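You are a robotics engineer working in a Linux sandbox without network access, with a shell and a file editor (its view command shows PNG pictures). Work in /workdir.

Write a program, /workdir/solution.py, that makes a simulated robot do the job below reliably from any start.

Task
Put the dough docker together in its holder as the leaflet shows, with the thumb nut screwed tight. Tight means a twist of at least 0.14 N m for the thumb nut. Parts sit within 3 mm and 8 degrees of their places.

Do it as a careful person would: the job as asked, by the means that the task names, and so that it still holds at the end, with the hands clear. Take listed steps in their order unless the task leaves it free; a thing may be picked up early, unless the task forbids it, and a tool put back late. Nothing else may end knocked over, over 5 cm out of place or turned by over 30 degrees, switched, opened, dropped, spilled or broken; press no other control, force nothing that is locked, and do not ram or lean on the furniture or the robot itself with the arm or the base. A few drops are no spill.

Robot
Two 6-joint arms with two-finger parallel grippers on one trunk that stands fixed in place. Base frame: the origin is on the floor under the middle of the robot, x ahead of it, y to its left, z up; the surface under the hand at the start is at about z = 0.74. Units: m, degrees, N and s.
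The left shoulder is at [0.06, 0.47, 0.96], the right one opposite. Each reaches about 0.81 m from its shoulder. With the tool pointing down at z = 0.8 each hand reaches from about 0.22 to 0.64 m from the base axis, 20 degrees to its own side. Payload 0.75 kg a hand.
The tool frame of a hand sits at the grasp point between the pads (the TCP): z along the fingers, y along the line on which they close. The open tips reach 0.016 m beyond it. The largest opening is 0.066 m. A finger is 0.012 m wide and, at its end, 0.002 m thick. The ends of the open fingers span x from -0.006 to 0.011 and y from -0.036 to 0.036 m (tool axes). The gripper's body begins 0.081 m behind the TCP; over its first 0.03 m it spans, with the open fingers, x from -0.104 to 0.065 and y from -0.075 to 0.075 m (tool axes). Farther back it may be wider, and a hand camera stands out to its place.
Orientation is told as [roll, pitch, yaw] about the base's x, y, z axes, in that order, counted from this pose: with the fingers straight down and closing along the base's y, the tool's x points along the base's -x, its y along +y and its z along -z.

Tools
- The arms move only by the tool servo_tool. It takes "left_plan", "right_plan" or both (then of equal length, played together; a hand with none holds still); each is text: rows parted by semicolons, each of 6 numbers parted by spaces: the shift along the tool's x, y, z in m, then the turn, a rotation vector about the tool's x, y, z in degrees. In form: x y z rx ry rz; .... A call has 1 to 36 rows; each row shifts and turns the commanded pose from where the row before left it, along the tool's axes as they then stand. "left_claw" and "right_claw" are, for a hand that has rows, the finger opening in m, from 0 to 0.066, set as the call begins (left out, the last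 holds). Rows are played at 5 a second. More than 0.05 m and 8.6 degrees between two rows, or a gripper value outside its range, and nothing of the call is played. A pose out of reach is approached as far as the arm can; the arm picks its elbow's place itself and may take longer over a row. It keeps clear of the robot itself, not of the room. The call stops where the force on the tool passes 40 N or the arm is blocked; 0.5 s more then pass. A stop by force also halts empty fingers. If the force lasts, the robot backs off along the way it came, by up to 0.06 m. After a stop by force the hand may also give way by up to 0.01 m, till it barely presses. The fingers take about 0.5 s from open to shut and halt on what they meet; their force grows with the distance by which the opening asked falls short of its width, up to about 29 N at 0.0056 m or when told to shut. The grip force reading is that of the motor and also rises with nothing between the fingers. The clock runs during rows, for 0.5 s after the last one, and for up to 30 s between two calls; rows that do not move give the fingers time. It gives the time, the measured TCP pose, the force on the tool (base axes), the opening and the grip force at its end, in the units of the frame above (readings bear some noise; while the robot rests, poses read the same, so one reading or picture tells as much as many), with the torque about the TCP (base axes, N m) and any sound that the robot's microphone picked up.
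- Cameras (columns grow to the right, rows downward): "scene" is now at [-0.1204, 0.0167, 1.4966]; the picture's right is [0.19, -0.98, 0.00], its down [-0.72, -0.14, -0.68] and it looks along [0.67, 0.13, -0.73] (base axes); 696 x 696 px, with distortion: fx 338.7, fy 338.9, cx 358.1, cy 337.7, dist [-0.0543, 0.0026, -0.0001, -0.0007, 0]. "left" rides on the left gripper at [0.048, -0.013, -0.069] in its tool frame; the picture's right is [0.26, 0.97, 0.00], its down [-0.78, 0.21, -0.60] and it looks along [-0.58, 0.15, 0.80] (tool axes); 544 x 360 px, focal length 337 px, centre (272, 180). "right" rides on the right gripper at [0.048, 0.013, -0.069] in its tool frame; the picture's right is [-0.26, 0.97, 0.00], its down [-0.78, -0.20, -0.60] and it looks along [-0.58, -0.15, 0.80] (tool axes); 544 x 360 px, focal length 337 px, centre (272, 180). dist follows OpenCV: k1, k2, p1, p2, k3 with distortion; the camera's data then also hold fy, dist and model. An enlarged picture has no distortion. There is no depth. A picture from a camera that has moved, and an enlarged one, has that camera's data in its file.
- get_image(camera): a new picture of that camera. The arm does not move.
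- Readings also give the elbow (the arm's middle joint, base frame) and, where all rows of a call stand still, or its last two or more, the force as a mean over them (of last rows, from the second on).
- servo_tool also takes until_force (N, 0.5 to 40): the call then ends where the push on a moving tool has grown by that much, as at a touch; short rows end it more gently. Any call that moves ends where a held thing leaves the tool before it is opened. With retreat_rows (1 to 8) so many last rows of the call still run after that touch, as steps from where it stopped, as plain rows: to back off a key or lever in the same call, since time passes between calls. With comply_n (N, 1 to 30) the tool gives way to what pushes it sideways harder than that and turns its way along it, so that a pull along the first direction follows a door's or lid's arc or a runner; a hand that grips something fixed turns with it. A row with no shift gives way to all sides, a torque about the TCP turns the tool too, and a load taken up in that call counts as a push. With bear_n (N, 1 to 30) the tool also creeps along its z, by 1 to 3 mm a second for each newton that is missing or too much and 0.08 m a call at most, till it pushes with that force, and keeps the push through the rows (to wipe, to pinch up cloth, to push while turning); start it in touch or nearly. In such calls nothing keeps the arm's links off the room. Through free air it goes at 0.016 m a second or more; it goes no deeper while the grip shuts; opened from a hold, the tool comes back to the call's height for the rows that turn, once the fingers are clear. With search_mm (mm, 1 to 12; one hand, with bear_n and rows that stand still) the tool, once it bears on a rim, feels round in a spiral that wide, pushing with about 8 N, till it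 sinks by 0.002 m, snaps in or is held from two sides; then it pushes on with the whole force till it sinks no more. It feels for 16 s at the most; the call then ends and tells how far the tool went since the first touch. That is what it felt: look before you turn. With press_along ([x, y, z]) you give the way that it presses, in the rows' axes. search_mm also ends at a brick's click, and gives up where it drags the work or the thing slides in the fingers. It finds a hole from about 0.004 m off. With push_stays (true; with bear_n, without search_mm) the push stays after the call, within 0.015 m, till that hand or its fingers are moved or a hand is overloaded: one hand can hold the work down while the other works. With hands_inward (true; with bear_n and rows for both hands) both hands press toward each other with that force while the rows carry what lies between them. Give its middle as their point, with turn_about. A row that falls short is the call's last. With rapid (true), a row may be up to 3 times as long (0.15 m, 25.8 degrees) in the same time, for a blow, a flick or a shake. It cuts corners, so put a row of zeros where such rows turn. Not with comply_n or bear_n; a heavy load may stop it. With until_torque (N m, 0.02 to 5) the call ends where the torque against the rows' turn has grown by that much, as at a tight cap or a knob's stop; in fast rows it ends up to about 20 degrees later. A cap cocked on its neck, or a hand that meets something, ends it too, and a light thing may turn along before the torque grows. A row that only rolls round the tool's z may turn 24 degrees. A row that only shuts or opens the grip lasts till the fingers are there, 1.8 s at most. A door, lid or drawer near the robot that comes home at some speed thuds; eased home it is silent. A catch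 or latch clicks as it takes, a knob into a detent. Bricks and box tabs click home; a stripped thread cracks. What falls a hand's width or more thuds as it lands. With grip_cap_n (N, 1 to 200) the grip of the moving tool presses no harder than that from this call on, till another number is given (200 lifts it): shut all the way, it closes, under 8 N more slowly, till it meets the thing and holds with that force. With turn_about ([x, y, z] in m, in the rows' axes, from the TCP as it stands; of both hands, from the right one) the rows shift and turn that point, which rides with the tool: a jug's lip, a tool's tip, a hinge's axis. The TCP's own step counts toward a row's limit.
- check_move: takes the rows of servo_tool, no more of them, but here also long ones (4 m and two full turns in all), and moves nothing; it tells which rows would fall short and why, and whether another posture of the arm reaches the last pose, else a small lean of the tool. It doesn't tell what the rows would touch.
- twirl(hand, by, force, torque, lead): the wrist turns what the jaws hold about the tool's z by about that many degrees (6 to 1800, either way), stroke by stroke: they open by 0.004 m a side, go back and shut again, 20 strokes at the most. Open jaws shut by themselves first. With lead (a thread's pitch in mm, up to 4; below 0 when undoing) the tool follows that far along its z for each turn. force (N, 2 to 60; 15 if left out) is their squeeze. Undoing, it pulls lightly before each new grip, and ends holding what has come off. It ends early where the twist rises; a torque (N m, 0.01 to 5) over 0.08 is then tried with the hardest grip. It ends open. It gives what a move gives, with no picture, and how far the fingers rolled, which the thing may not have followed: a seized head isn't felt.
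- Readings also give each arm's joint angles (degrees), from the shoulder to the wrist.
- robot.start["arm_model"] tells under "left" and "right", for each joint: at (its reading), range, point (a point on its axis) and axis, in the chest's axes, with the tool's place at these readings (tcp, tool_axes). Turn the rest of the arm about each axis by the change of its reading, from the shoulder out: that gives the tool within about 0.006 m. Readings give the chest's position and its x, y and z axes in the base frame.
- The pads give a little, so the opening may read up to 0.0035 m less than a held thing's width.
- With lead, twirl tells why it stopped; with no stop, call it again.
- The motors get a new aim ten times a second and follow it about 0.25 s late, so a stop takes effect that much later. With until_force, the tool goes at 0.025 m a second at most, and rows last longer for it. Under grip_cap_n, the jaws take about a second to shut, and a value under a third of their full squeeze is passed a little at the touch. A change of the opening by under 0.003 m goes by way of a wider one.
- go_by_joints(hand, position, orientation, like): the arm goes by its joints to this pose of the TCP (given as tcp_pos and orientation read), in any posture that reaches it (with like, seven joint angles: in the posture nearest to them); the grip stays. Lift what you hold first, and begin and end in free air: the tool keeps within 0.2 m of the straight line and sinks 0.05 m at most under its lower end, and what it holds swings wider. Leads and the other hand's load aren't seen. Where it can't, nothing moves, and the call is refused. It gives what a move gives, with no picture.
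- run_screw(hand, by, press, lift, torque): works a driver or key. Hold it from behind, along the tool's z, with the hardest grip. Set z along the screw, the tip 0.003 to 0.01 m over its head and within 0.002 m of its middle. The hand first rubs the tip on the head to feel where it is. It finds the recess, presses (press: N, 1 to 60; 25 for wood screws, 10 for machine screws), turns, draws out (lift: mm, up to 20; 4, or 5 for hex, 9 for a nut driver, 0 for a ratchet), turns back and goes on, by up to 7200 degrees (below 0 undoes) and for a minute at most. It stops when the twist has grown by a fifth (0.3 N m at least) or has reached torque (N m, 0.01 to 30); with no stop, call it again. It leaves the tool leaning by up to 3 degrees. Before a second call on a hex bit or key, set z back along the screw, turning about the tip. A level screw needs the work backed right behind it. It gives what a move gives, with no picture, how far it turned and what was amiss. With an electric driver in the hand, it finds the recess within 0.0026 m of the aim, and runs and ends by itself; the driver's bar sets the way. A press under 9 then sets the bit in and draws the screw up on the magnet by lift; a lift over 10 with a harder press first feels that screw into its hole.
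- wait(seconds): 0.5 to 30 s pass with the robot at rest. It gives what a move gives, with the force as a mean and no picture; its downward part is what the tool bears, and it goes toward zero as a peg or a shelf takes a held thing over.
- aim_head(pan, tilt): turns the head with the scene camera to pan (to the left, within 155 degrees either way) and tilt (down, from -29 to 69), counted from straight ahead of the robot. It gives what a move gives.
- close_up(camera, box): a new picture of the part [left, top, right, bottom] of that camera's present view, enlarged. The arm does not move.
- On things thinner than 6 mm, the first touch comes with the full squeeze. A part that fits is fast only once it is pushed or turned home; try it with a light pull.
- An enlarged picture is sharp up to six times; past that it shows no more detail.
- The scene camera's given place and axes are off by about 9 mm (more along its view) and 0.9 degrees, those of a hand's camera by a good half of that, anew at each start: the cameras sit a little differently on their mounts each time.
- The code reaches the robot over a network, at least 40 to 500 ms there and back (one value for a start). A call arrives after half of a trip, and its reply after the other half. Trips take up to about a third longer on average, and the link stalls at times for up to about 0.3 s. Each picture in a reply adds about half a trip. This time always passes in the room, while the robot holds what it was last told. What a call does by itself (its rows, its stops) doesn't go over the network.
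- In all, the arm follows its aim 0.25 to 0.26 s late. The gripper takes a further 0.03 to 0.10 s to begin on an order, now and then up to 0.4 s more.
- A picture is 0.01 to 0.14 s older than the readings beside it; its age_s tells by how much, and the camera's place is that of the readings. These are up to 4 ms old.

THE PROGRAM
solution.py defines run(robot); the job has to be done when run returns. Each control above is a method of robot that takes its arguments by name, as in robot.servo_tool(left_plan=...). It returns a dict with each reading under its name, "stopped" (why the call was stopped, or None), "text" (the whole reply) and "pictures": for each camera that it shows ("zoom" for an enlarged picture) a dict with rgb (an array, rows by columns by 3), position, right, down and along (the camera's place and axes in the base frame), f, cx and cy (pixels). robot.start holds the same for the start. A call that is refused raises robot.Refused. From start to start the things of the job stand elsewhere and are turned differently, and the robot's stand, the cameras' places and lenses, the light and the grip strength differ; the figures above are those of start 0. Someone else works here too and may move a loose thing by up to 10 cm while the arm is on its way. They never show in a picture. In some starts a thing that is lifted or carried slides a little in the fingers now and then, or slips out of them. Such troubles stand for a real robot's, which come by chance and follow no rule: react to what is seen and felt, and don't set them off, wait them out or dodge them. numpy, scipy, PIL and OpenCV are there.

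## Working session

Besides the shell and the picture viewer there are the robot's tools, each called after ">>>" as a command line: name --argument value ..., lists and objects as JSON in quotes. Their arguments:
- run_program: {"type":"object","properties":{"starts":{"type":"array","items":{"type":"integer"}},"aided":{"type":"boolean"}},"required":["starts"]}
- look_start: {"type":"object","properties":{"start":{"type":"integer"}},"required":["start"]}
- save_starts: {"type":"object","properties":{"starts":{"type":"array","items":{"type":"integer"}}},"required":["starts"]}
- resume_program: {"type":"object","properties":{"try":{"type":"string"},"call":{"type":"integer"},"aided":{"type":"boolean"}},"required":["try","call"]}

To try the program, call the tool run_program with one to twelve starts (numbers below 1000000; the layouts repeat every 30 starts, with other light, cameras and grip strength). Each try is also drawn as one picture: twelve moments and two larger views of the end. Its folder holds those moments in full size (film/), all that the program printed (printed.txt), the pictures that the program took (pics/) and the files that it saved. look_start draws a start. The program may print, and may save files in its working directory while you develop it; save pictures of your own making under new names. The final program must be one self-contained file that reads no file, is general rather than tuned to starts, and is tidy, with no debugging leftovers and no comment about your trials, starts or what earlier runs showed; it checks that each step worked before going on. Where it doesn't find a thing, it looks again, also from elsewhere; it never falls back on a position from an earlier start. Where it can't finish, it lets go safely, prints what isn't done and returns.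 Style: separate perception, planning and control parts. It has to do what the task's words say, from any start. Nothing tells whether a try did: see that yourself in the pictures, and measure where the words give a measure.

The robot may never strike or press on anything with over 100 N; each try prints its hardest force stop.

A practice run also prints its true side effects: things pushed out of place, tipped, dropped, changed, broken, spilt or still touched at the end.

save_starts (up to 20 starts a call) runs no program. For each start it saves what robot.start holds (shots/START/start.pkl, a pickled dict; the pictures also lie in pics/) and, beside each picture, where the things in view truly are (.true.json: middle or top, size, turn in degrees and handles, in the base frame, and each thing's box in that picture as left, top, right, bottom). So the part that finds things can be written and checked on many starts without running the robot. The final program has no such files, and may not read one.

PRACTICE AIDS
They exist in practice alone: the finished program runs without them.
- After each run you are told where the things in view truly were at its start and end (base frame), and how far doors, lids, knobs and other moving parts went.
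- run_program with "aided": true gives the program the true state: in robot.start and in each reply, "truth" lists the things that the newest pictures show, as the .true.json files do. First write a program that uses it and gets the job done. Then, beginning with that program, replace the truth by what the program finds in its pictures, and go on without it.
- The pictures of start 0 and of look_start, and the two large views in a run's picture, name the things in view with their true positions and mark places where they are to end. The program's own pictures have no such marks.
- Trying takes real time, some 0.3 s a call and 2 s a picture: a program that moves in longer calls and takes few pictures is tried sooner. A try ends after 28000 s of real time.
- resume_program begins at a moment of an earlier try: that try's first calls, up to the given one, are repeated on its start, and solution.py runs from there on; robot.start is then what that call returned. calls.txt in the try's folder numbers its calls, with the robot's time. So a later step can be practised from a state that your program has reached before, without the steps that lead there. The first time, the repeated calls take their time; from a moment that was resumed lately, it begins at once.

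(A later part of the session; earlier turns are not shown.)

```bash
cd /workdir; cat dev/src/40_planning.py dev/src/42_strategy.py
```

```text
# ======================================================================================
# Planning: clearance, grasps and paths
# ======================================================================================

def hand_spheres(opening):
    """Spheres that cover the hand, in the tool's frame: rows of x, y, z and radius. The fingers come first."""
    spheres = []
    for side, depth in itertools.product((1, -1), (1.3, 5, 10, 16, 24, 33, 44, 56, 69, 82)):
        radius = (2 + 0.33 * min(depth, 60)) / 2
        rear, front = max(-3.1 - 0.353 * depth, -25), min(6.8 + 0.353 * depth, 33)
        for x in np.linspace(rear + 0.7 * radius, front - 0.7 * radius, 4):
            spheres.append((x, side * (opening / 2 / MM + 0.095 * depth + radius), 16 - depth, radius))
    spheres += [(x, y, z, 6) for x in (-25, 1, 27) for y in np.linspace(-70, 70, 12) for z in (-80, -99)]
    spheres += [(56, -11, -84, 17), (56, 11, -84, 17), (40, 0, -108, 22), (-50, 0, -112, 25), (-90, 0, -120, 37),
                (0, 0, -125, 45), (0, 0, -165, 42), (0, 0, -200, 45)]
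    return np.array(spheres) * MM


FINGER_SPHERES = 80


def load_spheres(load):
    rim = radial(np.arange(12) * 30 * DEG) * (load.kind.radius - load.kind.height / 2)
    return np.c_[load.pose.out(rim), np.full(12, load.kind.height / 2)]


def tool_axes(heading, tilt):
    """The fingers close level; a positive tilt leans the hand so that its camera comes over what it holds."""
    return rot_z(heading) @ rot_y(tilt) @ TOOL_DOWN


def grasp_pose(kind, middle, axes):
    """The tool's pose that puts the pads on an upright part with the fingertips just above its foot.

    A leaning pad takes a flat part above its lower corner, where it reaches down farthest.
    """
    sine, cosine = axes[..., 2, 0], -axes[..., 2, 2]
    aside = (0 if kind is NUT else -2.4 * MM) * np.clip(sine / 0.2, -1, 1)
    tips = (3.5 if kind is NUT else 1.5) * MM + 5 * MM * np.abs(sine) + aside * sine
    on_pad = FINGER_END + aside[..., None] * EX - ((kind.height / 2 - tips) / cosine)[..., None] * UP
    return Pose(middle - (axes @ on_pad[..., None])[..., 0], axes)


def touch_lead(kind, direction):
    """Where a fingertip goes, from a part's middle, to move it that way: into its bore, or else behind it."""
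    return 2 * MM * UP - (kind.radius + 9 * MM) * direction if kind is NUT else (kind.height / 2 - 2 * MM) * UP


def grasp_opening(kind):
    return min(2 * kind.radius + 13 * MM, FULL_OPENING)


@dataclass
class Grasp:
    """How to take a part or put it down: the hand comes from `back` beyond a point just above it."""
    hand: str
    heading: float
    tilt: float
    back: np.ndarray
    cost: float


@dataclass
class Station:
    """How the hand stands at the axle; with the nut it turns clockwise from there by `stroke`."""
    heading: float
    tilt: float
    stroke: float
    cost: float


@dataclass
class Drag:
    """How to move a part along the table by `shift`, with one corner of an open finger `lead` from its middle."""
    hand: str
    axes: np.ndarray
    corner: np.ndarray
    lead: np.ndarray
    back: np.ndarray
    shift: np.ndarray
    cost: float

    def pose(self, part):
        return Pose(part.pose.p + self.lead - self.axes @ self.corner, self.axes)


class Planner:
    """Plans for one arm among the solids that it is given."""

    LOW = vec(-110, -60, 18, -150, 17, -168) * DEG
    HIGH = vec(110, 79.5, 158, 150, 122, 168) * DEG
    HEADINGS = np.arange(72) * 5 * DEG
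    TILTS = np.arange(-45, 41, 5) * DEG
    THREADING_TILTS = np.arange(10, 41, 5) * DEG
    SCREWING_TILTS = np.arange(-40, 21, 5) * DEG

    def __init__(self, hand, kinematics, camera_mount):
        self.hand, self.kinematics, self.camera_mount = hand, kinematics, camera_mount
        foot = kinematics.shoulder * vec(1, 1, 0)
        self.body = [DECK, Solid.post(foot, 0.112, 0.92), Solid.post(foot, 0.075, 1.03)]
        self.random = np.random.default_rng(0)
        self.failures = []

    def strain(self, q):
        """How awkward a posture is: infinite beyond the limits, high near a stretched elbow or a straight wrist."""
        allowed = ((q > self.LOW) & (q < self.HIGH)).all(-1)
        room = np.minimum(q - self.LOW, self.HIGH - q) / (vec(10, 6, 30, 40, 20, 16) * DEG)
        return np.where(allowed, (np.maximum(1 - room, 0) ** 2).sum(-1) * 2, np.inf)

    def clearance(self, q, spheres, solids, tips_down=False):
        """The least room around the hand and forearm, less what the hand's true place may be off."""
        elbow, wrist, tool = self.kinematics.links(q)
        forearm = wrist[:, None] + vec(0.2, 0.4, 0.6, 0.8)[:, None] * (elbow - wrist)[:, None]
        points = np.concatenate([spheres[:, :3] @ tool.R.swapaxes(1, 2) + tool.p[:, None], forearm], 1)
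        doubt = MM + 0.06 * np.minimum(np.linalg.norm(spheres[:, :3] - FINGER_END, axis=1), 0.13)
        radii = np.r_[spheres[:, 3] + doubt, [0.05] * 4]
        room = (points[..., 2] - TABLE_Z - radii)[:, FINGER_SPHERES if tips_down else 0:].min(1)
        flat = points.reshape(-1, 3)
        columns = np.ascontiguousarray(flat.T, np.float32)
        reach = np.tile(radii + AMPLE_ROOM, len(q)).astype(np.float32)
        room = np.minimum(room, AMPLE_ROOM)
        for solid in solids + self.body:
            low, high = solid.bounds
            near = np.flatnonzero((columns[2] - reach < high[2]) & (columns[0] - reach < high[0]) & (columns[0] + reach > low[0]))
            near = near[(columns[1, near] - reach[near] < high[1]) & (columns[1, near] + reach[near] > low[1])]
            np.minimum.at(room, near // len(radii), solid.distance(flat[near]) - radii[near % len(radii)])
        return room

    def pose_costs(self, poses, spheres, solids, tips_down=False, live=None, spare=0.0):
        """The cost of each of an array of tool poses; infinite where the arm can't take it."""
        q = self.kinematics.inverse(poses)
        cost = self.strain(q)
        if live is not None:
            cost[~live] = np.inf
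        valid = np.isfinite(cost)
        if valid.any():
            room = self.clearance(q[valid], spheres, solids, tips_down)
            cost[valid] += np.where(room > 0, 5 * np.exp((spare - np.abs(room)) / (4 * MM)), np.inf)
        return cost

    def sight_costs(self, poses, part, solids, live):
        """A cost for each pose from which the hand's camera would see the part badly."""
        axes = poses.R[live]
        eye = poses.p[live] + axes @ self.camera_mount.p
        local = ((part.pose.p - eye)[:, None] @ axes @ self.camera_mount.R)[:, 0]
        outside = ((np.abs(local[:, :2]) + part.kind.radius + 6 * MM) / local[:, 2:] - FIELD_OF_VIEW).max(1)
        shares = np.linspace(0.15, 0.8, 9)
        points = eye[:, None] + shares[:, None] * (part.pose.p - eye)[:, None]
        near = [solid for solid in solids if solid.distance(part.pose.p.copy()) < 0.13] or solids
        gaps = np.min([solid.distance(points) for solid in near], 0)
        cost = np.zeros(len(live))
        cost[live] = 20 * np.maximum(outside, 0) + 3 * np.clip(1 - gaps / (shares * part.kind.radius), 0, 2).max(1) ** 2
        return cost

    def failure_costs(self, place, headings):
        """A cost for the headings that have failed at that place."""
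        return sum(2.0 * (np.abs(wrap(headings - heading)) < 25 * DEG) for spot, heading in self.failures if norm(spot - place) < 25 * MM)

    def approaches(self, near, part, spheres, solids, live):
        """For each of an array of poses, the best way back from it to a roomy place, and that way's cost."""
        backs = HOVER * unit(np.vstack([UP] + [UP + lean * radial(np.arange(0, 360, 40) * DEG) for lean in (0.45, 1.2)]))
        index = np.flatnonzero(live)
        axes = np.repeat(near.R[index], len(backs), 0)
        halfway, hover = [Pose((near.p[index, None] + share * backs).reshape(-1, 3), axes) for share in (0.4, 1)]
        costs = self.pose_costs(halfway, spheres, solids)
        costs = np.maximum(costs, self.pose_costs(hover, spheres, solids, live=np.isfinite(costs), spare=HOVER_ROOM))
        costs = (costs + self.sight_costs(hover, part, solids, np.isfinite(costs))).reshape(len(index), len(backs))
        costs += 1 - backs[:, 2] / HOVER + np.abs(near.R[index, :, 1] @ backs.T) / HOVER
        choice, cost = np.zeros(len(live), int), np.full(len(live), np.inf)
        choice[index], cost[index] = costs.argmin(1), costs.min(1) / 2
        return backs[choice], cost

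    def grasp_costs(self, part, axes, solids):
        """For an array of tool axes: the poses just above the part, and the cost of taking it from each."""
        at = grasp_pose(part.kind, part.pose.p, axes)
        near, spheres = at.shifted(near_rise(part.kind) * UP), hand_spheres(grasp_opening(part.kind))
        cost = self.pose_costs(at, spheres, solids, True)
        cost = np.maximum(cost, self.pose_costs(near, spheres, solids, True, np.isfinite(cost)))
        return near, cost + self.sight_costs(near, part, solids, np.isfinite(cost))

    def squared(self, wheel, grasp, solids):
        """The grasp, turned as far as there is room so that each pad meets one of the wheel's pins head-on."""
        headings = grasp.heading + np.arange(-24, 25, 2) * DEG
        cost = self.grasp_costs(wheel, tool_axes(headings, np.full(len(headings), grasp.tilt)), solids)[1]
        cost += (wrap(headings - wheel.pose.yaw, WHEEL.period) / (5 * DEG)) ** 2 + np.abs(headings - grasp.heading)
        return replace(grasp, heading=headings[cost.argmin()]) if np.isfinite(cost.min()) else grasp

    def grasps(self, part, solids, tilts):
        """The best way to take a part at each tilt."""
        heading, tilt = [x.ravel() for x in np.meshgrid(self.HEADINGS, tilts)]
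        near, cost = self.grasp_costs(part, tool_axes(heading, tilt), solids)
        cost += self.failure_costs(part.pose.p, heading)
        runner_up = np.sort(cost.reshape(len(tilts), -1), 1)[:, 1].repeat(len(self.HEADINGS))
        spheres = hand_spheres(grasp_opening(part.kind))
        backs, extra = self.approaches(near, part, spheres, solids, np.isfinite(cost) & (cost <= runner_up))
        cost = cost + extra
        best = [min(np.flatnonzero(tilt == t), key=cost.__getitem__) for t in tilts]
        return [Grasp(self.hand, heading[i], tilt[i], backs[i], cost[i]) for i in best if np.isfinite(cost[i])]

    def reach_costs(self, kind, places, tilts):
        """For each place, the least strain with which the hand gets there, whatever may stand in its way."""
        heading, tilt = [x.ravel() for x in np.meshgrid(self.HEADINGS[::3], tilts)]
        at = grasp_pose(kind, places[:, None], tool_axes(heading, tilt))
        return self.strain(self.kinematics.inverse(Pose(at.p, np.broadcast_to(at.R, at.p.shape + (3,))))).min(1)

    def station(self, kind, tilt, tip, headings):
        """The best of the headings for putting a part over the axle, and for guiding it down or turning it."""
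        def costs(turned, drop):
            at = grasp_pose(kind, tip + (kind.height / 2 - drop) * UP, tool_axes(headings - turned, np.full(len(headings), tilt)))
            q = self.kinematics.inverse(at)
            return self.strain(q) + 0.2 * np.abs(q[:, 3])

        stations = []
        leaning = ((tilt - (0 if kind is NUT else 20 * DEG)) / ((28 if kind is NUT else 18) * DEG)) ** 2
        for stroke, extra in ((180 * DEG, 0), (135 * DEG, 0.3), (90 * DEG, 1), (70 * DEG, 4)) if kind is NUT else ((0, 0),):
            poses = [(0, -0.025)] + ([(t, 0.005) for t in np.linspace(-12 * DEG, stroke, 12)] if stroke else [(0, 0), (0, GUIDED)])
            each = np.array([costs(*pose) for pose in poses])
            cost = (each.mean(0) + each.max(0)) / 2 + extra + leaning + self.failure_costs(tip, headings)
            stations.append(Station(headings[cost.argmin()], tilt, stroke, cost.min()))
        return min(stations, key=lambda station: station.cost)

    def touches(self, part, lead, side, solids):
        """Ways to set a corner of one open finger so far from the part's middle, as drags of no length."""
        spheres, top = hand_spheres(FULL_OPENING), part.pose.p + lead
        solids = solids + [part.solid] * (part.kind is NUT)
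        angles = self.random.uniform((-180, -55, -55), (180, 55, 55), (4000, 3)) * DEG
        for spread in (10, 5, 2.5, 0):
            axes = rot_z(angles[:, 0]) @ rot_axis(angles[:, 1], 1, 2) @ rot_y(angles[:, 2]) @ TOOL_DOWN
            rises = axes[:, 2]
            corners = FINGER_END + side * (FULL_OPENING / 2 + MM) * EY - 4.9 * MM * np.sign(rises[:, :1]) * EX
            pointed = (np.abs(rises[:, 0]) > 0.2) & (side * rises[:, 1] < 0.04) & (rises[:, 2] < -0.5)
            at = Pose(top - (axes @ corners[..., None])[..., 0], axes)
            cost = self.pose_costs(at, spheres - vec(0, 0, 0, spread * MM), solids, True, pointed, spread * MM)
            cost += self.sight_costs(at, part, solids, np.isfinite(cost)) / 2
            if spread:
                best = angles[np.argsort(cost)[:60]]
                angles = np.vstack([best + self.random.normal(size=best.shape) * spread * DEG * (k > 0) for k in range(10)])
        near = at.shifted(touch_rise(part.kind) * UP)
        cost = np.maximum(cost, self.pose_costs(near, spheres, solids, True, np.isfinite(cost)))
        backs, extra = self.approaches(near, part, spheres, solids, np.isfinite(cost) & (cost <= np.sort(cost)[50]))
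        cost = cost + extra
        return [Drag(self.hand, axes[i], corners[i], lead, backs[i], np.zeros(3), cost[i])
                for i in np.argsort(cost)[:100] if np.isfinite(cost[i])]

    def drag(self, part, touches, shift, solids):
        """The best of the touches for drawing a part by that shift and leaving it there, or None."""
        if not touches:
            return None
        at = Pose(np.array([t.pose(part).p for t in touches]), np.array([t.axes for t in touches]))
        worst = np.zeros(len(touches))
        for offset in [shift + HOVER / 2 * UP] + list(np.linspace(shift, 0 * shift, int(norm(shift) / 0.015) + 2)):
            worst = np.maximum(worst, self.pose_costs(at.shifted(offset), hand_spheres(FULL_OPENING), solids, True, np.isfinite(worst)))
        return cheapest(replace(touch, shift=shift, cost=(touch.cost + cost) / 2) for touch, cost in zip(touches, worst))

    def guided_depth(self, seat, room, solids):
        """How far, up to `room`, the hand can go down the axle with a part."""
        depths = np.linspace(min(room, GUIDED), 18 * MM, 8)
        poses = Pose(seat.p - depths[:, None] * UP, np.broadcast_to(seat.R, (8, 3, 3)))
        q = self.kinematics.inverse(poses)
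        clear = (self.clearance(q, hand_spheres(FULL_OPENING), solids) > MM) & np.isfinite(self.strain(q))
        return depths[clear.argmax() if clear.any() else -1]

    def within_reach(self, pose):
        """The pose, leant about the fingertips as little as keeps the elbow bent."""
        pivot = pose.out(FINGER_END)
        for _ in range(16):
            q = self.kinematics.inverse(pose)
            if q[2] > self.LOW[2] - 2 * DEG and q[1] < self.HIGH[1]:
                break
            pose = pose.turned(turn(0.5 * DEG * unit(np.cross(self.kinematics.shoulder - pivot, pose.axis))), pivot)
        return pose

    def lookouts(self, middle, solids):
        """Tool poses, well above all things, from which the hand's camera looks down around that point."""
        count = 2500
        places = middle * vec(1, 1, 0) + self.random.uniform((-0.2, -0.25, 1.0), (0.2, 0.25, 1.03), (count, 3))
        poses = Pose(places, tool_axes(self.random.uniform(0, 360, count) * DEG, self.random.uniform(-10, 35, count) * DEG))
        costs = self.pose_costs(poses, hand_spheres(FULL_OPENING) + vec(0, 0, 0, 15 * MM), solids)
        return [Pose(poses.p[i], poses.R[i]) for i in np.flatnonzero(costs < 0.5)[:250]]

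    def is_free(self, a, b, spheres, solids, room):
        count = int(np.abs((b - a) * vec(0.7, 0.7, 0.5, 0.25, 0.25, 0.13)).sum() / 0.012) + 2
        return self.clearance(np.linspace(a, b, count), spheres, solids).min() > room

    def route(self, start, goal, spheres, solids):
        """Joint waypoints of a clear way from start to goal, or None."""
        ends = self.clearance(np.array([start, goal]), spheres, solids)
        rooms = np.minimum(ends - 1.5 * MM, TRAVEL_ROOM)
        if self.is_free(start, goal, spheres, solids, TRAVEL_ROOM):
            return [start, goal]
        exits = [self.way_out(q, spheres, solids, room) for q, room in zip((start, goal), rooms)]
        if None in exits:
            return None
        middle = self.connect(exits[0][-1], exits[1][-1], spheres, solids)
        return middle and exits[0][:-1] + middle + exits[1][-2::-1]

    def way_out(self, q, spheres, solids, room):
        """Waypoints from a narrow place to one with room to travel, climbing the clearance."""
        way = [q]
        for _ in range(14):
            here = self.clearance(way[-1][None], spheres, solids)[0]
            if here > TRAVEL_ROOM + 4 * MM:
                return way
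            steps = way[-1] + self.random.normal(size=(60, 6)) * vec(1, 1, 1.5, 3, 3, 4) * DEG
            steps = steps[((steps > np.minimum(self.LOW, q)) & (steps < np.maximum(self.HIGH, q))).all(1)]
            for i in np.argsort(-self.clearance(steps, spheres, solids))[:5]:
                if self.is_free(way[-1], steps[i], spheres, solids, room):
                    way.append(steps[i])
                    break
        return None

    def connect(self, a, b, spheres, solids):
        """The shortest of some clear ways between two roomy postures, by way of raised ones."""
        def length(way):
            return np.abs(np.diff(way, axis=0) / JOINT_SPEEDS).max(1).sum()

        def raised(q, spread):
            step = self.random.normal(size=6) * vec(8, 8, 10, 10, 10, 15) * spread * DEG
            return np.clip(q + step - vec(0, 1, 0.4, 0, -0.6, 0) * self.random.uniform(3, 30) * DEG, self.LOW, self.HIGH)

        for spread in (0.3, 1, 2):
            ways = [[a, b]] + [[a, raised(a + self.random.uniform() * (b - a), spread), b] for _ in range(25)]
            ways += [[a, raised(a, spread), raised(b, spread), b] for _ in range(40)]
            for way in sorted(ways, key=length):
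                if all(self.is_free(p, q, spheres, solids, TRAVEL_ROOM) for p, q in zip(way, way[1:])):
                    return way
        return None


HOVER = 45 * MM
HOVER_ROOM = 4 * MM
GUIDED = 70 * MM
FIELD_OF_VIEW = vec(0.8, 0.53)
TRAVEL_ROOM = 18 * MM
AMPLE_ROOM = 26 * MM
JOINT_SPEEDS = vec(22, 22, 28, 40, 40, 40) * DEG


def near_rise(kind):
    """How far above the grasp the fingertips clear the part's top."""
    return kind.height + 4 * MM


def touch_rise(kind):
    """The same above the place from which a fingertip moves the part."""
    return (13 if kind is NUT else 8) * MM


# ---- Choosing what to do next ----------------------------------------------------------

@dataclass
class Transfer:
    """Take a part from the table to the axle."""
    part: Part
    grasp: Grasp
    station: Station
    cost: float


@dataclass
class Relay:
    """Take a part to a handier spot on the table."""
    part: Part
    grasp: Grasp
    spot: np.ndarray
    placing: Grasp
    cost: float


class Strategy:
    """Chooses the part, the hand and the way. Parts that lie awkwardly are moved while the axle is still bare."""

    DETOUR = 2.5

    def __init__(self, world, planners):
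        self.world, self.planners = world, planners
        self._stations = {}

    def stations(self, planner, kind):
        """The usable station at each tilt. All wheels are to end with their pins in line."""
        headings = self.world.holder.yaw + np.arange(12) * kind.period if kind is WHEEL else planner.HEADINGS
        key = (planner.hand, len(planner.failures), kind, *np.round(self.world.tip, 3))
        if key not in self._stations:
            tilts = planner.SCREWING_TILTS if kind is NUT else planner.THREADING_TILTS
            stations = [planner.station(kind, tilt, self.world.tip, headings) for tilt in tilts]
            self._stations[key] = {station.tilt: station for station in stations if np.isfinite(station.cost)}
        return self._stations[key]

    def transfers(self, part, solids):
        found = []
        for planner in self.planners.values():
            stations = self.stations(planner, part.kind)
            for grasp in planner.grasps(part, solids, list(stations)) if stations else ():
                found.append(Transfer(part, grasp, stations[grasp.tilt], grasp.cost + stations[grasp.tilt].cost))
        return found

    def transfer_cost(self, part, solids):
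        """By how much the best transfer of a part is worse than that of one that lies ideally."""
        ideal = min(s.cost for planner in self.planners.values() for s in self.stations(planner, part.kind).values())
        return min([transfer.cost for transfer in self.transfers(part, solids)] + [np.inf]) - ideal

    def lifts(self, part, solids):
        """All ways to take the part up, the best first."""
        grasps = [g for planner in self.planners.values() for g in planner.grasps(part, solids, planner.TILTS)]
        return sorted(grasps, key=lambda grasp: grasp.cost + (grasp.tilt / (50 * DEG)) ** 2)

    def free_spots(self, part, room):
        """Places on the table with so much room around the part, the nearest first."""
        world = self.world
        x, y = np.meshgrid(np.arange(0.25, world.leaflet.p[0], 0.02), world.holder.p[1] + np.arange(-0.34, 0.3, 0.02))
        spots = np.c_[x.ravel(), y.ravel(), np.full(x.size, TABLE_Z + part.kind.height / 2)]
        gaps = np.min([solid.distance(spots) for solid in world.solids(part)], 0)
        spots = spots[gaps > part.kind.radius + room]
        return spots[np.argsort(np.linalg.norm(spots - part.pose.p, axis=1))]

    def handy(self, kind, spots):
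        """Which spots lie well within the reach of a hand that also gets to the axle."""
        costs = [planner.reach_costs(kind, spots, [tilt]) + station.cost
                 for planner in self.planners.values() for tilt, station in self.stations(planner, kind).items()]
        return np.min(costs, 0) < np.min(costs) + 0.8

    def relay_with(self, part, grasp):
        """Where to put down a part that is held with that grasp, or None."""
        planner, world = self.planners[grasp.hand], self.world
        spots = self.free_spots(part, 30 * MM)
        strain = planner.reach_costs(part.kind, spots, [grasp.tilt])
        spots = spots[self.handy(part.kind, spots) & (strain < strain.min() + 1.5)]
        relays = []
        for spot in spots[::len(spots) // 12 + 1]:
            placed = Part(part.kind, Pose(spot))
            for placing in planner.grasps(placed, world.solids(part), [grasp.tilt]):
                onward = self.transfer_cost(placed, world.solids(part, len(STACK)))
                relays.append(Relay(part, grasp, spot, placing, grasp.cost + placing.cost / 2 + onward))
            if relays and relays[-1].cost < grasp.cost + 0.7:
                break
        return cheapest(relays)

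    def relay(self, part):
        lifts = self.lifts(part, self.world.solids(part))
        return next(filter(None, (self.relay_with(part, grasp) for grasp in lifts[:4])), None)

    def drag(self, part):
        """A way to draw the part along the table to where it can be taken up, or None."""
        world, kind = self.world, part.kind
        solids = world.solids(part)

        @cache
        def touches(planner, *lead):
            return [touch for side in (1, -1) for touch in planner.touches(part, vec(*lead), side, solids)]

        drags = []
        for direction in radial(np.arange(24) * 15 * DEG):
            way = part.pose.p + np.arange(0, 0.24, 0.01)[:, None] * direction
            gaps = np.min([solid.distance(way + 3 * MM * UP) for solid in solids], 0) - kind.radius
            blocked = np.flatnonzero(gaps < np.minimum(gaps[0] + (np.arange(len(way)) - 1) * MM, 4 * MM))
            for spot in way[4:min([len(way), *blocked]):3]:
                drag = cheapest(planner.drag(part, touches(planner, *touch_lead(kind, direction)), spot - part.pose.p, solids)
                                for planner in self.planners.values())
                if drag is None:
                    break
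                lifts = self.lifts(Part(kind, Pose(spot)), solids)
                if lifts:
                    drags.append(replace(drag, cost=drag.cost + lifts[0].cost + 8 * norm(drag.shift)))
                    if lifts[0].cost < 1:
                        break
        return cheapest(drags)

    def tidying(self, part):
        """A relay or a drag that makes the part easier to bring to the axle, or None."""
        direct = self.transfer_cost(part, self.world.solids(part, len(STACK)))
        if direct < self.DETOUR + 1:
            return None
        relay = self.relay(part)
        bound = min(direct, relay.cost + self.DETOUR) if relay else direct
        drag = self.drag(part) if bound > 3 * self.DETOUR else None
        if drag and drag.cost + self.DETOUR < bound:
            return drag
        return relay if bound < direct else None

    def next_transfer(self, hand):
        """The best transfer of the kind of part that comes next; the hand that is at work is preferred."""
        parts = [part for part in self.world.parts if part.kind is ASSEMBLY[self.world.count]]
        transfers = [transfer for part in parts for transfer in self.transfers(part, self.world.solids(part))]
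        return min(transfers, key=lambda transfer: transfer.cost - 0.5 * (transfer.grasp.hand == hand), default=None)


def cheapest(plans):
    return min((plan for plan in plans if plan and np.isfinite(plan.cost)), key=lambda plan: plan.cost, default=None)
```

```bash
cd /workdir; cat dev/src/50_control.py dev/src/52_hand.py
```

```text
# ======================================================================================
# Control: the link to the robot and the motion of one arm
# ======================================================================================

TOUCHING = 7.0


class Trouble(Exception):
    """A step did not work out."""


class Stopped(Trouble):
    """The robot ended a move early."""


class Link:
    """The robot's controls and its latest readings."""

    def __init__(self, robot):
        self.robot = robot
        self.start = self.readings = robot.start

    def order(self, control, **arguments):
        reply = getattr(self.robot, control)(**arguments)
        if "left_tcp_pos" in reply:
            self.readings = reply
        return reply


class Arm:
    """Moves one arm. A joint's friction makes it trail its command, so the command is sent that far ahead."""

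    ROW_SHIFT, ROW_TURN, ROWS_A_CALL = 0.045, 8 * DEG, 36
    NOTICEABLE = vec(0.025, 0.025, 0.035, 0.08, 0.06, 0.15) * DEG

    def __init__(self, link, hand):
        self.link, self.hand = link, hand
        self.kinematics = Kinematics(link.start["arm_model"][hand], vec(*link.start["chest position"]))
        self.command = self.joints
        self.direction, self.travelled = np.zeros(6), np.zeros(6)
        self.friction = vec((0.17, -0.2, 0.25, 0.2, 0.15, 0.2), (-0.17, -0.3, -0.55, -0.2, -0.45, -0.2)) * DEG
        self.command_known = False

    def reading(self, name):
        return self.link.readings[f"{self.hand}_{name}"]

    @property
    def pose(self):
        orientation = Rotation.from_euler("xyz", self.reading("orientation"), degrees=True).as_matrix()
        return Pose(vec(*self.reading("tcp_pos")), orientation @ TOOL_DOWN)

    @property
    def joints(self):
        return self.kinematics.inverse(self.pose)

    @property
    def opening(self):
        return self.reading("width")

    @property
    def push(self):
        """The upward force on the tool."""
        return self.reading("force")[2]

    @property
    def twist(self):
        """The torque on the tool about the vertical."""
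        return self.reading("torque")[2]

    def lag(self, q, direction):
        """By how much each joint trails its command when it has moved in that direction."""
        reach = norm((self.kinematics.forward(q).p - self.kinematics.shoulder)[:2])
        forward, backward = self.friction[0], self.friction[1] - vec(0, 4.45 * DEG * reach, 0, 0, 0, 0)
        return (forward + backward + direction * (forward - backward)) / 2

    def learn_friction(self):
        """After a move through free air, trim the lag to what the joints show."""
        surprise = np.clip(self.command - self.joints - self.lag(self.joints, self.direction), -0.4 * DEG, 0.4 * DEG)
        self.friction += 0.2 * surprise * vec(self.direction > 0, self.direction < 0) * (self.travelled > 1.5 * DEG)

    def synchronise(self):
        """Give the arm an absolute command where it stands, so that the command is known."""
        self.command = self.joints + self.lag(self.joints, 0)
        self.direction = np.zeros(6)
        pose = self.kinematics.forward(self.command)
        orientation = Rotation.from_matrix(pose.R @ TOOL_DOWN).as_euler("xyz", degrees=True)
        self.link.order("go_by_joints", hand=self.hand, position=pose.p.tolist(), orientation=orientation.tolist(),
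                        like=self.reading("joint angles"))
        self.command_known = True

    def play(self, commands, opening=None, rest=0, **options):
        """Send joint commands, one a row, as steps of the tool."""
        poses = [self.kinematics.forward(self.command)]
        for q in commands:
            last, pose = poses[-1], self.kinematics.forward(q)
            count = int(max(norm(pose.p - last.p) / self.ROW_SHIFT, norm(rotvec(last.R.T @ pose.R)) / self.ROW_TURN)) + 1
            poses += [last.toward(pose, (k + 1) / count) for k in range(count)]
            self.command = q
        steps = [a.inverse() @ b for a, b in zip(poses, poses[1:])]
        rows = [" ".join(f"{x:.6f}" for x in (*s.p, *rotvec(s.R) / DEG)) for s in steps] + ["0 0 0 0 0 0"] * rest
        if opening is not None:
            options[f"{self.hand}_claw"] = float(np.clip(opening, 0, FULL_OPENING))
        for first in range(0, len(rows), self.ROWS_A_CALL):
            options[f"{self.hand}_plan"] = ";".join(rows[first:first + self.ROWS_A_CALL])
            reply = self.link.order("servo_tool", **options)
            if reply["stopped"] or "out of reach" in reply["text"]:
                note("STOP", reply["stopped"] or reply["text"][:300].replace("\n", "|"), "F", self.reading("force"), "T", self.reading("torque"))  #DEV
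                self.command, self.command_known = self.joints, False
                raise Stopped(f"the {self.hand} arm fell short: {reply['stopped'] or 'out of reach'}")

    def follow(self, path, **options):
        """Take the joints through the path's angles."""
        self.play(self.commands_for(path), **options)

    def commands_for(self, path):
        if not self.command_known:
            self.synchronise()
        q, commands = self.joints, []
        extra = self.command - q - self.lag(q, self.direction)
        self.travelled = np.zeros(6)
        for target in path:
            moves = np.abs(target - q) > self.NOTICEABLE
            direction = np.where(moves, np.sign(target - q), self.direction)
            onward = direction == self.direction
            self.travelled = self.travelled * onward + moves * np.abs(target - q)
            extra = extra * onward * np.exp(-np.abs(target - q) / (3 * DEG))
            sharp = np.abs(target - q) > (0.5 * DEG if commands else 0)
            if len(path) > 1 and (sharp & ~onward).any():
                commands.append(q + self.lag(q, direction) + extra)
            self.direction, q = direction, np.where(moves, target, q)
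            commands.append(q + self.lag(q, direction) + extra)
        return commands

    def go_through(self, waypoints, **options):
        """Travel along straight lines between joint waypoints, about as fast as the rows allow."""
        fine = np.vstack([np.linspace(a, b, 20) for a, b in zip(waypoints, waypoints[1:])])
        poses = self.kinematics.forward(fine)
        turns = Rotation.from_matrix(poses.R[:-1].swapaxes(1, 2) @ poses.R[1:]).magnitude()
        rows = np.max([np.linalg.norm(np.diff(poses.p, axis=0), axis=1) / 0.036, turns / (7.2 * DEG),
                       np.abs(np.diff(fine, axis=0)).max(1) / (9 * DEG)], 0)
        times = np.r_[0, np.cumsum(rows + 1e-9)]
        ramp = vec(0.15, 0.4, 0.7)
        speeds = np.r_[ramp, np.ones(max(int(times[-1] - 2 * ramp.sum()) + 1, 0)), ramp[::-1]]
        stops = np.cumsum(speeds) / speeds.sum() * times[-1]
        self.follow(np.array([np.interp(stops, times, joint) for joint in fine.T]).T, **options)
        self.learn_friction()

    def go_straight(self, pose, speed=0.1, **options):
        start = self.pose
        length = max(norm(pose.p - start.p), 0.15 * norm(rotvec(start.R.T @ pose.R)))
        shares = eased(int(length / speed * 5) + 1)
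        self.follow([self.kinematics.inverse(start.toward(pose, s)) for s in shares], **options)

    def nudge(self, pose, point):
        """Make up a small miss of a point of the tool with the outer joints, which take finer steps."""
        q = self.joints
        here, probes = self.kinematics.forward(q), self.kinematics.forward(q + 1e-4 * np.eye(6)[2:])
        shifts = (probes.p + probes.R @ point - here.out(point)) / 1e-4
        turns = rotvec(probes.R @ here.R.T) / 1e-4
        lever = 0.01
        miss = np.r_[pose.out(point) - here.out(point), lever * rotvec(pose.R @ here.R.T)]
        self.follow([q + np.r_[0, 0, np.linalg.lstsq(np.c_[shifts, lever * turns].T, miss, rcond=None)[0]]], rest=1)

    def settle(self, pose, tolerance, point=FINGER_END, speed=0.08, tries=3):
        """Go straight to the pose and correct till that point of the tool is within the tolerance; give its miss."""
        self.go_straight(pose, speed, rest=1)
        self.learn_friction()
        for _ in range(tries):
            miss = norm(self.pose.out(point) - pose.out(point))
            note("   miss", mm(self.pose.out(point) - pose.out(point)), "F", self.reading("force"))  #DEV
            if miss < tolerance or self.push > TOUCHING:
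                break
            if miss < 4 * MM:
                self.nudge(pose, point)
            else:
                self.go_straight(pose, speed, rest=1)
        return self.pose.out(point) - pose.out(point)

    def grip(self, opening, force=None, rest=4):
        with suppress(Stopped):
            self.play([], opening=opening, rest=rest, **({} if force is None else {"grip_cap_n": force}))


def eased(count):
    """Shares of a way, row by row, with a gentle start and end."""
    t = np.arange(1, count + 1) / count
    return (t + t * t * (3 - 2 * t)) / 2


# ---- What a hand can do ------------------------------------------------------------------

GRIP_FORCE = 12.0


class Hand:
    """An arm with its camera and its planner. `load` is the part in its fingers, posed in the tool's frame."""

    def __init__(self, link, name, world):
        self.name, self.world = name, world
        self.arm = Arm(link, name)
        self.camera = HandCamera(link, self.arm)
        self.planner = Planner(name, self.arm.kinematics, self.camera.mount)
        self.resting = vec(25 if name == "left" else -25, 0, 92, 0, 80, 0) * DEG
        self.load = self.grasp = None
        self.tip_offset = np.zeros(3)

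    def travel_joints(self, goal, opening=None, without=None):
        spheres = hand_spheres(max(self.arm.opening, opening or 0))
        if self.load:
            spheres = np.vstack([spheres, load_spheres(self.load)])
        way = self.planner.route(self.arm.joints, goal, spheres, self.world.solids(without))
        if way is None:
            raise Trouble(f"the {self.name} arm has no clear way")
        self.arm.go_through(way, opening=opening, rest=1)

    def travel(self, pose, opening=None, without=None):
        self.travel_joints(self.arm.kinematics.inverse(self.planner.within_reach(pose)), opening, without)

    def go(self, pose, speed=0.1, **options):
        self.arm.go_straight(self.planner.within_reach(pose), speed, **options)

    def settle(self, pose, tolerance, point=FINGER_END):
        return self.arm.settle(self.planner.within_reach(pose), tolerance, point)

    def park(self):
        if np.abs(self.arm.joints - self.resting).max() > 5 * DEG:
            self.travel_joints(self.resting, None if self.load else FULL_OPENING)

    def see(self, part, doubt, yaw_known=True):
        """The part as the camera finds it near its supposed pose, or None."""
        seen = self.camera.locate(part.kind, part.pose, doubt, yaw_known)
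        return seen and Part(part.kind, Pose(self.camera.trued(seen.p, seen.axis), seen.R))

    def find(self, part):
        """The part as seen from above it. If it lies elsewhere, the world is told where, or that it is gone."""
        seen = self.see(part, 16 * MM, yaw_known=False)
        if seen and norm((seen.pose.p - part.pose.p)[:2]) < 18 * MM:
            return seen
        self.world.parts.remove(part)
        others = [other for other in distinct(spot_parts(self.camera.whole(), self.world.fixtures())) if other.kind is part.kind]
        self.world.enter(sorted(others, key=lambda other: norm(other.pose.p - part.pose.p)))
        raise Trouble(f"a {part.kind.name} is not where it was")

    def see_closely(self, part):
        seen = self.see(part, 5 * MM) or self.see(part, 12 * MM, yaw_known=False)
        if seen is None:
            raise Trouble(f"the {part.kind.name} can't be made out from close by")
        return seen

    def take(self, part, grasp):
        """Take a part from the table and lift it."""
        kind, rise = part.kind, near_rise(part.kind) * UP
        self.planner.failures.append((part.pose.p, grasp.heading))
        hover = grasp_pose(kind, part.pose.p, tool_axes(grasp.heading, grasp.tilt)).shifted(rise + grasp.back)
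        self.travel(hover, grasp_opening(kind), part)
        seen = self.find(part)
        if kind is WHEEL:
            grasp = self.planner.squared(Part(kind, Pose(part.pose.p, seen.pose.R)), grasp, self.world.solids(part))
            note("   squared", dg(grasp.heading), dg(wrap(grasp.heading - seen.pose.yaw, WHEEL.period)))  #DEV
        axes, upright = tool_axes(grasp.heading, grasp.tilt), seen.pose.axis
        at = grasp_pose(kind, seen.pose.p, levelled(axes, upright))
        try:
            for _ in range(3):
                self.settle(at.shifted(rise), 2.5 * MM)
                seen = self.see_closely(seen)
                upright = unit(upright + seen.pose.axis)
                at = grasp_pose(kind, seen.pose.p, levelled(axes, upright))
                if self.reach_down(at):
                    break
            else:
                raise Trouble(f"the fingers don't get down to the {kind.name}")
            self.close_on(Part(kind, Pose(seen.pose.p, turn_between(seen.pose.axis, upright) @ seen.pose.R)))
            self.grasp = grasp
            self.world.parts.remove(part)
            self.planner.failures.pop()
        finally:
            self.go(at.shifted(rise), 0.06)
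            self.go(at.shifted(rise + grasp.back))

    def reach_down(self, pose):
        """Lower the open fingers to the pose, or till they just touch the table; tell whether they are there."""
        miss = self.settle(pose, 1 * MM)
        if self.arm.push > TOUCHING - 2:
            self.go(pose.shifted((miss[2] + 0.8 * MM) * UP), 0.03, rest=1)
            miss = self.arm.pose.p - pose.p
            note("   eased", mm(miss), self.arm.reading("force"))  #DEV
        return norm(miss[:2]) < 3 * MM and miss[2] < 5.5 * MM

    def close_on(self, part, force=GRIP_FORCE):
        """Shut the fingers on a part that lies between them."""
        self.arm.grip(0, force, rest=5)
        note("   grip", part.kind.name, mm(self.arm.opening), self.arm.reading("gripper_force"), self.arm.reading("force"))  #DEV
        if not self.holds(part.kind):
            self.arm.grip(grasp_opening(part.kind))
            raise Trouble(f"the fingers have not got the {part.kind.name}")
        held = self.arm.pose.inverse() @ part.pose
        self.load = Part(part.kind, Pose(held.p * vec(1, 0, 1), turn_between(held.axis, unit(held.axis * vec(1, 0, 1))) @ held.R))

    def holds(self, kind):
        return kind.grip_width - 4.5 * MM < self.arm.opening < 2 * kind.radius + 2 * MM

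    def still_holds(self):
        """Give the fingers time to shut, and tell whether the load is still between them."""
        self.arm.grip(0)
        return self.holds(self.load.kind)

    def check_load(self):
        """See how the part sits in the fingers now."""
        kind, tool = self.load.kind, self.arm.pose
        for doubt in (4 * MM, 12 * MM) if self.holds(kind) else ():
            seen = self.camera.locate(kind, tool @ self.load.pose, doubt, yaw_known=doubt < 5 * MM)
            if seen:
                self.load = Part(kind, tool.inverse() @ seen)
                return
        raise Trouble(f"the {kind.name} has slipped")

    def let_go(self):
        self.arm.grip(min(grasp_opening(self.load.kind) + 4 * MM, FULL_OPENING), rest=3)
        self.load = None

    def holding(self, foot, axes):
        """The tool's pose, turned about as `axes`, that stands the load on that point and along its axis."""
        axes = turn_between(axes @ self.load.pose.axis, foot.axis) @ axes
        return Pose(foot.p - axes @ self.load.foot, axes)

    def put_down(self, spot, placing):
        """Stand the load on the table."""
        kind = self.load.kind
        at = self.holding(Pose(vec(*spot[:2], TABLE_Z)), tool_axes(placing.heading, placing.tilt))
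        rise = near_rise(kind) * UP
        self.travel(at.shifted(rise + placing.back))
        if not self.holds(kind):
            raise Trouble(f"the {kind.name} has slipped")
        self.go(at.shifted(rise))
        for height in np.arange(6, -13, -2.5) * MM:
            self.go(at.shifted(height * UP), 0.03, rest=1)
            note("   lower", mm(height), mm(self.arm.pose.p - at.p), self.arm.reading("force"))  #DEV
            if self.arm.push > TOUCHING - 2 and self.arm.pose.p[2] > at.p[2] + height + MM:
                break
        placed, here = self.arm.pose @ self.load.pose, self.arm.pose
        self.go(here.shifted(1 * MM * UP), 0.03, rest=1)
        self.let_go()
        self.go(here.shifted(rise), 0.06, rest=1)
        self.note_place(Part(kind, placed), 8 * MM, here.shifted(rise + placing.back))

    def note_place(self, part, doubt, retreat):
        """Tell the world where a part has come to lie, and draw back from it."""
        seen = self.see(part, doubt, yaw_known=False)
        self.go(retreat)
        if seen is None:
            raise Trouble(f"the {part.kind.name} is not where it was left")
        self.world.parts.append(Part(part.kind, Pose(vec(*seen.pose.p[:2], TABLE_Z + part.kind.height / 2), rot_z(seen.pose.yaw))))

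    def drag(self, part, drag):
        """Move a part along the table with one fingertip."""
        rise = touch_rise(part.kind) * UP
        self.travel(drag.pose(part).shifted(rise + drag.back), FULL_OPENING, part)
        seen = self.find(part)
        at = drag.pose(seen)
        try:
            self.settle(at.shifted(rise), 1.5 * MM, drag.corner)
            seen = self.see_closely(seen)
            at = drag.pose(seen)
            self.settle(at.shifted(rise / 2), 0.8 * MM, drag.corner)
        except Trouble:
            self.go(at.shifted(rise + drag.back))
            raise
        self.go(at.shifted(-2 * MM * UP), 0.02, rest=1)
        note("   touch", mm(self.arm.pose.p - at.p), self.arm.reading("force"))  #DEV
        self.world.parts.remove(part)
        try:
            self.go(at.shifted(drag.shift + 0.3 * norm(drag.lead[:2]) * unit(drag.shift) - 2 * MM * UP), 0.03, rest=1)
            note("   dragged", mm(self.arm.pose.p - at.p - drag.shift), self.arm.reading("force"))  #DEV
        finally:
            at = self.arm.pose
            self.go(at.shifted(1.5 * rise), 0.04, rest=1)
        self.note_place(Part(part.kind, seen.pose.shifted(drag.shift)), 16 * MM, at.shifted(HOVER / 2 * UP))

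    def sight_axle(self, kind, heading, tilt):
        """Find the axle's tip with the empty hand standing as it will with the part, and check the stack's top."""
        world, axes = self.world, tool_axes(heading, tilt)
        guess = world.tip + self.tip_offset
        self.planner.failures.append((world.tip, heading))
        for attempt in range(3):
            goal = grasp_pose(kind, guess + (kind.height / 2 + 6 * MM) * UP, axes)
            if norm(self.arm.pose.p - goal.p) < 0.03 and np.abs(self.arm.kinematics.inverse(goal) - self.arm.joints).max() < 70 * DEG:
                self.go(goal, opening=FULL_OPENING, rest=1)
            else:
                self.travel(goal.shifted(15 * MM * UP), FULL_OPENING)
                self.go(goal, rest=1)
            tip = self.camera.locate_tip(guess, 12 * MM if attempt < 2 else 20 * MM, AXLE_TOP - stack_height(world.count))
            if tip and norm(tip.p - guess) < 5 * MM:
                break
            guess = tip.p if tip else guess + 4 * MM * radial(np.array(heading))
        if tip is None:
            raise Trouble("the axle's tip can't be made out")
        tip = self.check_stack(tip)
        place = self.camera.trued(tip.p, tip.axis)
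        self.tip_offset = place - world.tip
        self.planner.failures.pop()
        note("   axle", mm(place), dg(tip.axis[:2]), "q", dg(self.arm.joints))  #DEV
        return Pose(place, tip.R)

    def check_stack(self, tip):
        """See that the latest part has gone all the way down; give the tip's pose as refined by that."""
        world = self.world
        refined = self.camera.locate_stack(tip, world.count)
        if refined is None:
            kind = ASSEMBLY[world.count - 1]
            if self.camera.locate_stack(tip, world.count - 1):
                world.count -= 1
            raise Trouble(f"the {kind.name} does not show at its place on the axle")
        return refined

    def set_on_tip(self, tip, axes, depth):
        """Bring the load over the axle and lower it by that depth; give the pose at which it meets the tip."""
        kind = self.load.kind
        self.travel(self.holding(tip, axes).shifted(25 * MM * UP))
        for attempt in range(4):
            self.check_load()
            if angle_between(axes @ self.load.pose.axis, tip.axis) > 20 * DEG:
                raise Trouble(f"the {kind.name} has turned in the fingers")
            seat = self.holding(tip, axes)
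            self.settle(seat.shifted(3 * MM * UP), 0.7 * MM, self.load.foot)
            before = self.arm.push
            self.go(seat.shifted(-depth * UP), 0.025, rest=1)
            off = self.arm.pose.out(self.load.foot) - tip.p
            note("   on tip", mm(off), self.arm.reading("force"), before)  #DEV
            if norm(off[:2]) < 1.8 * MM if kind is NUT else off[2] + depth < 3 * MM or self.arm.push - before < 5:
                return seat
            self.go(seat.shifted(15 * MM * UP), 0.05, rest=1)
        raise Trouble(f"the {kind.name} does not go on the axle")

    def thread(self, tip, station):
        """Slide the load down the axle and let it go."""
        world, kind = self.world, self.load.kind
        axes = tool_axes(station.heading, station.tilt)
        if kind is WHEEL:
            axes = rot_z(wrap(world.holder.yaw - Pose(tip.p, axes @ self.load.pose.R).yaw, kind.period)) @ axes
        seat = self.set_on_tip(tip, axes, 8 * MM)
        room = AXLE_TOP - stack_height(world.count) - 3 * MM
        try:
            self.go(seat.shifted(-self.planner.guided_depth(seat.shifted(-self.tip_offset), room, world.fixtures()) * UP), 0.05)
            note("   down", mm(self.arm.pose.p - seat.p), self.arm.reading("force"), mm(self.arm.opening))  #DEV
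        finally:
            self.let_go()
            world.count += 1
            self.go(seat.shifted(6 * MM * UP), 0.08)


def levelled(axes, upright):
    """Tool axes that stand to a seen upright direction as the given ones do to the vertical."""
    return turn_between(UP, upright) @ axes
```

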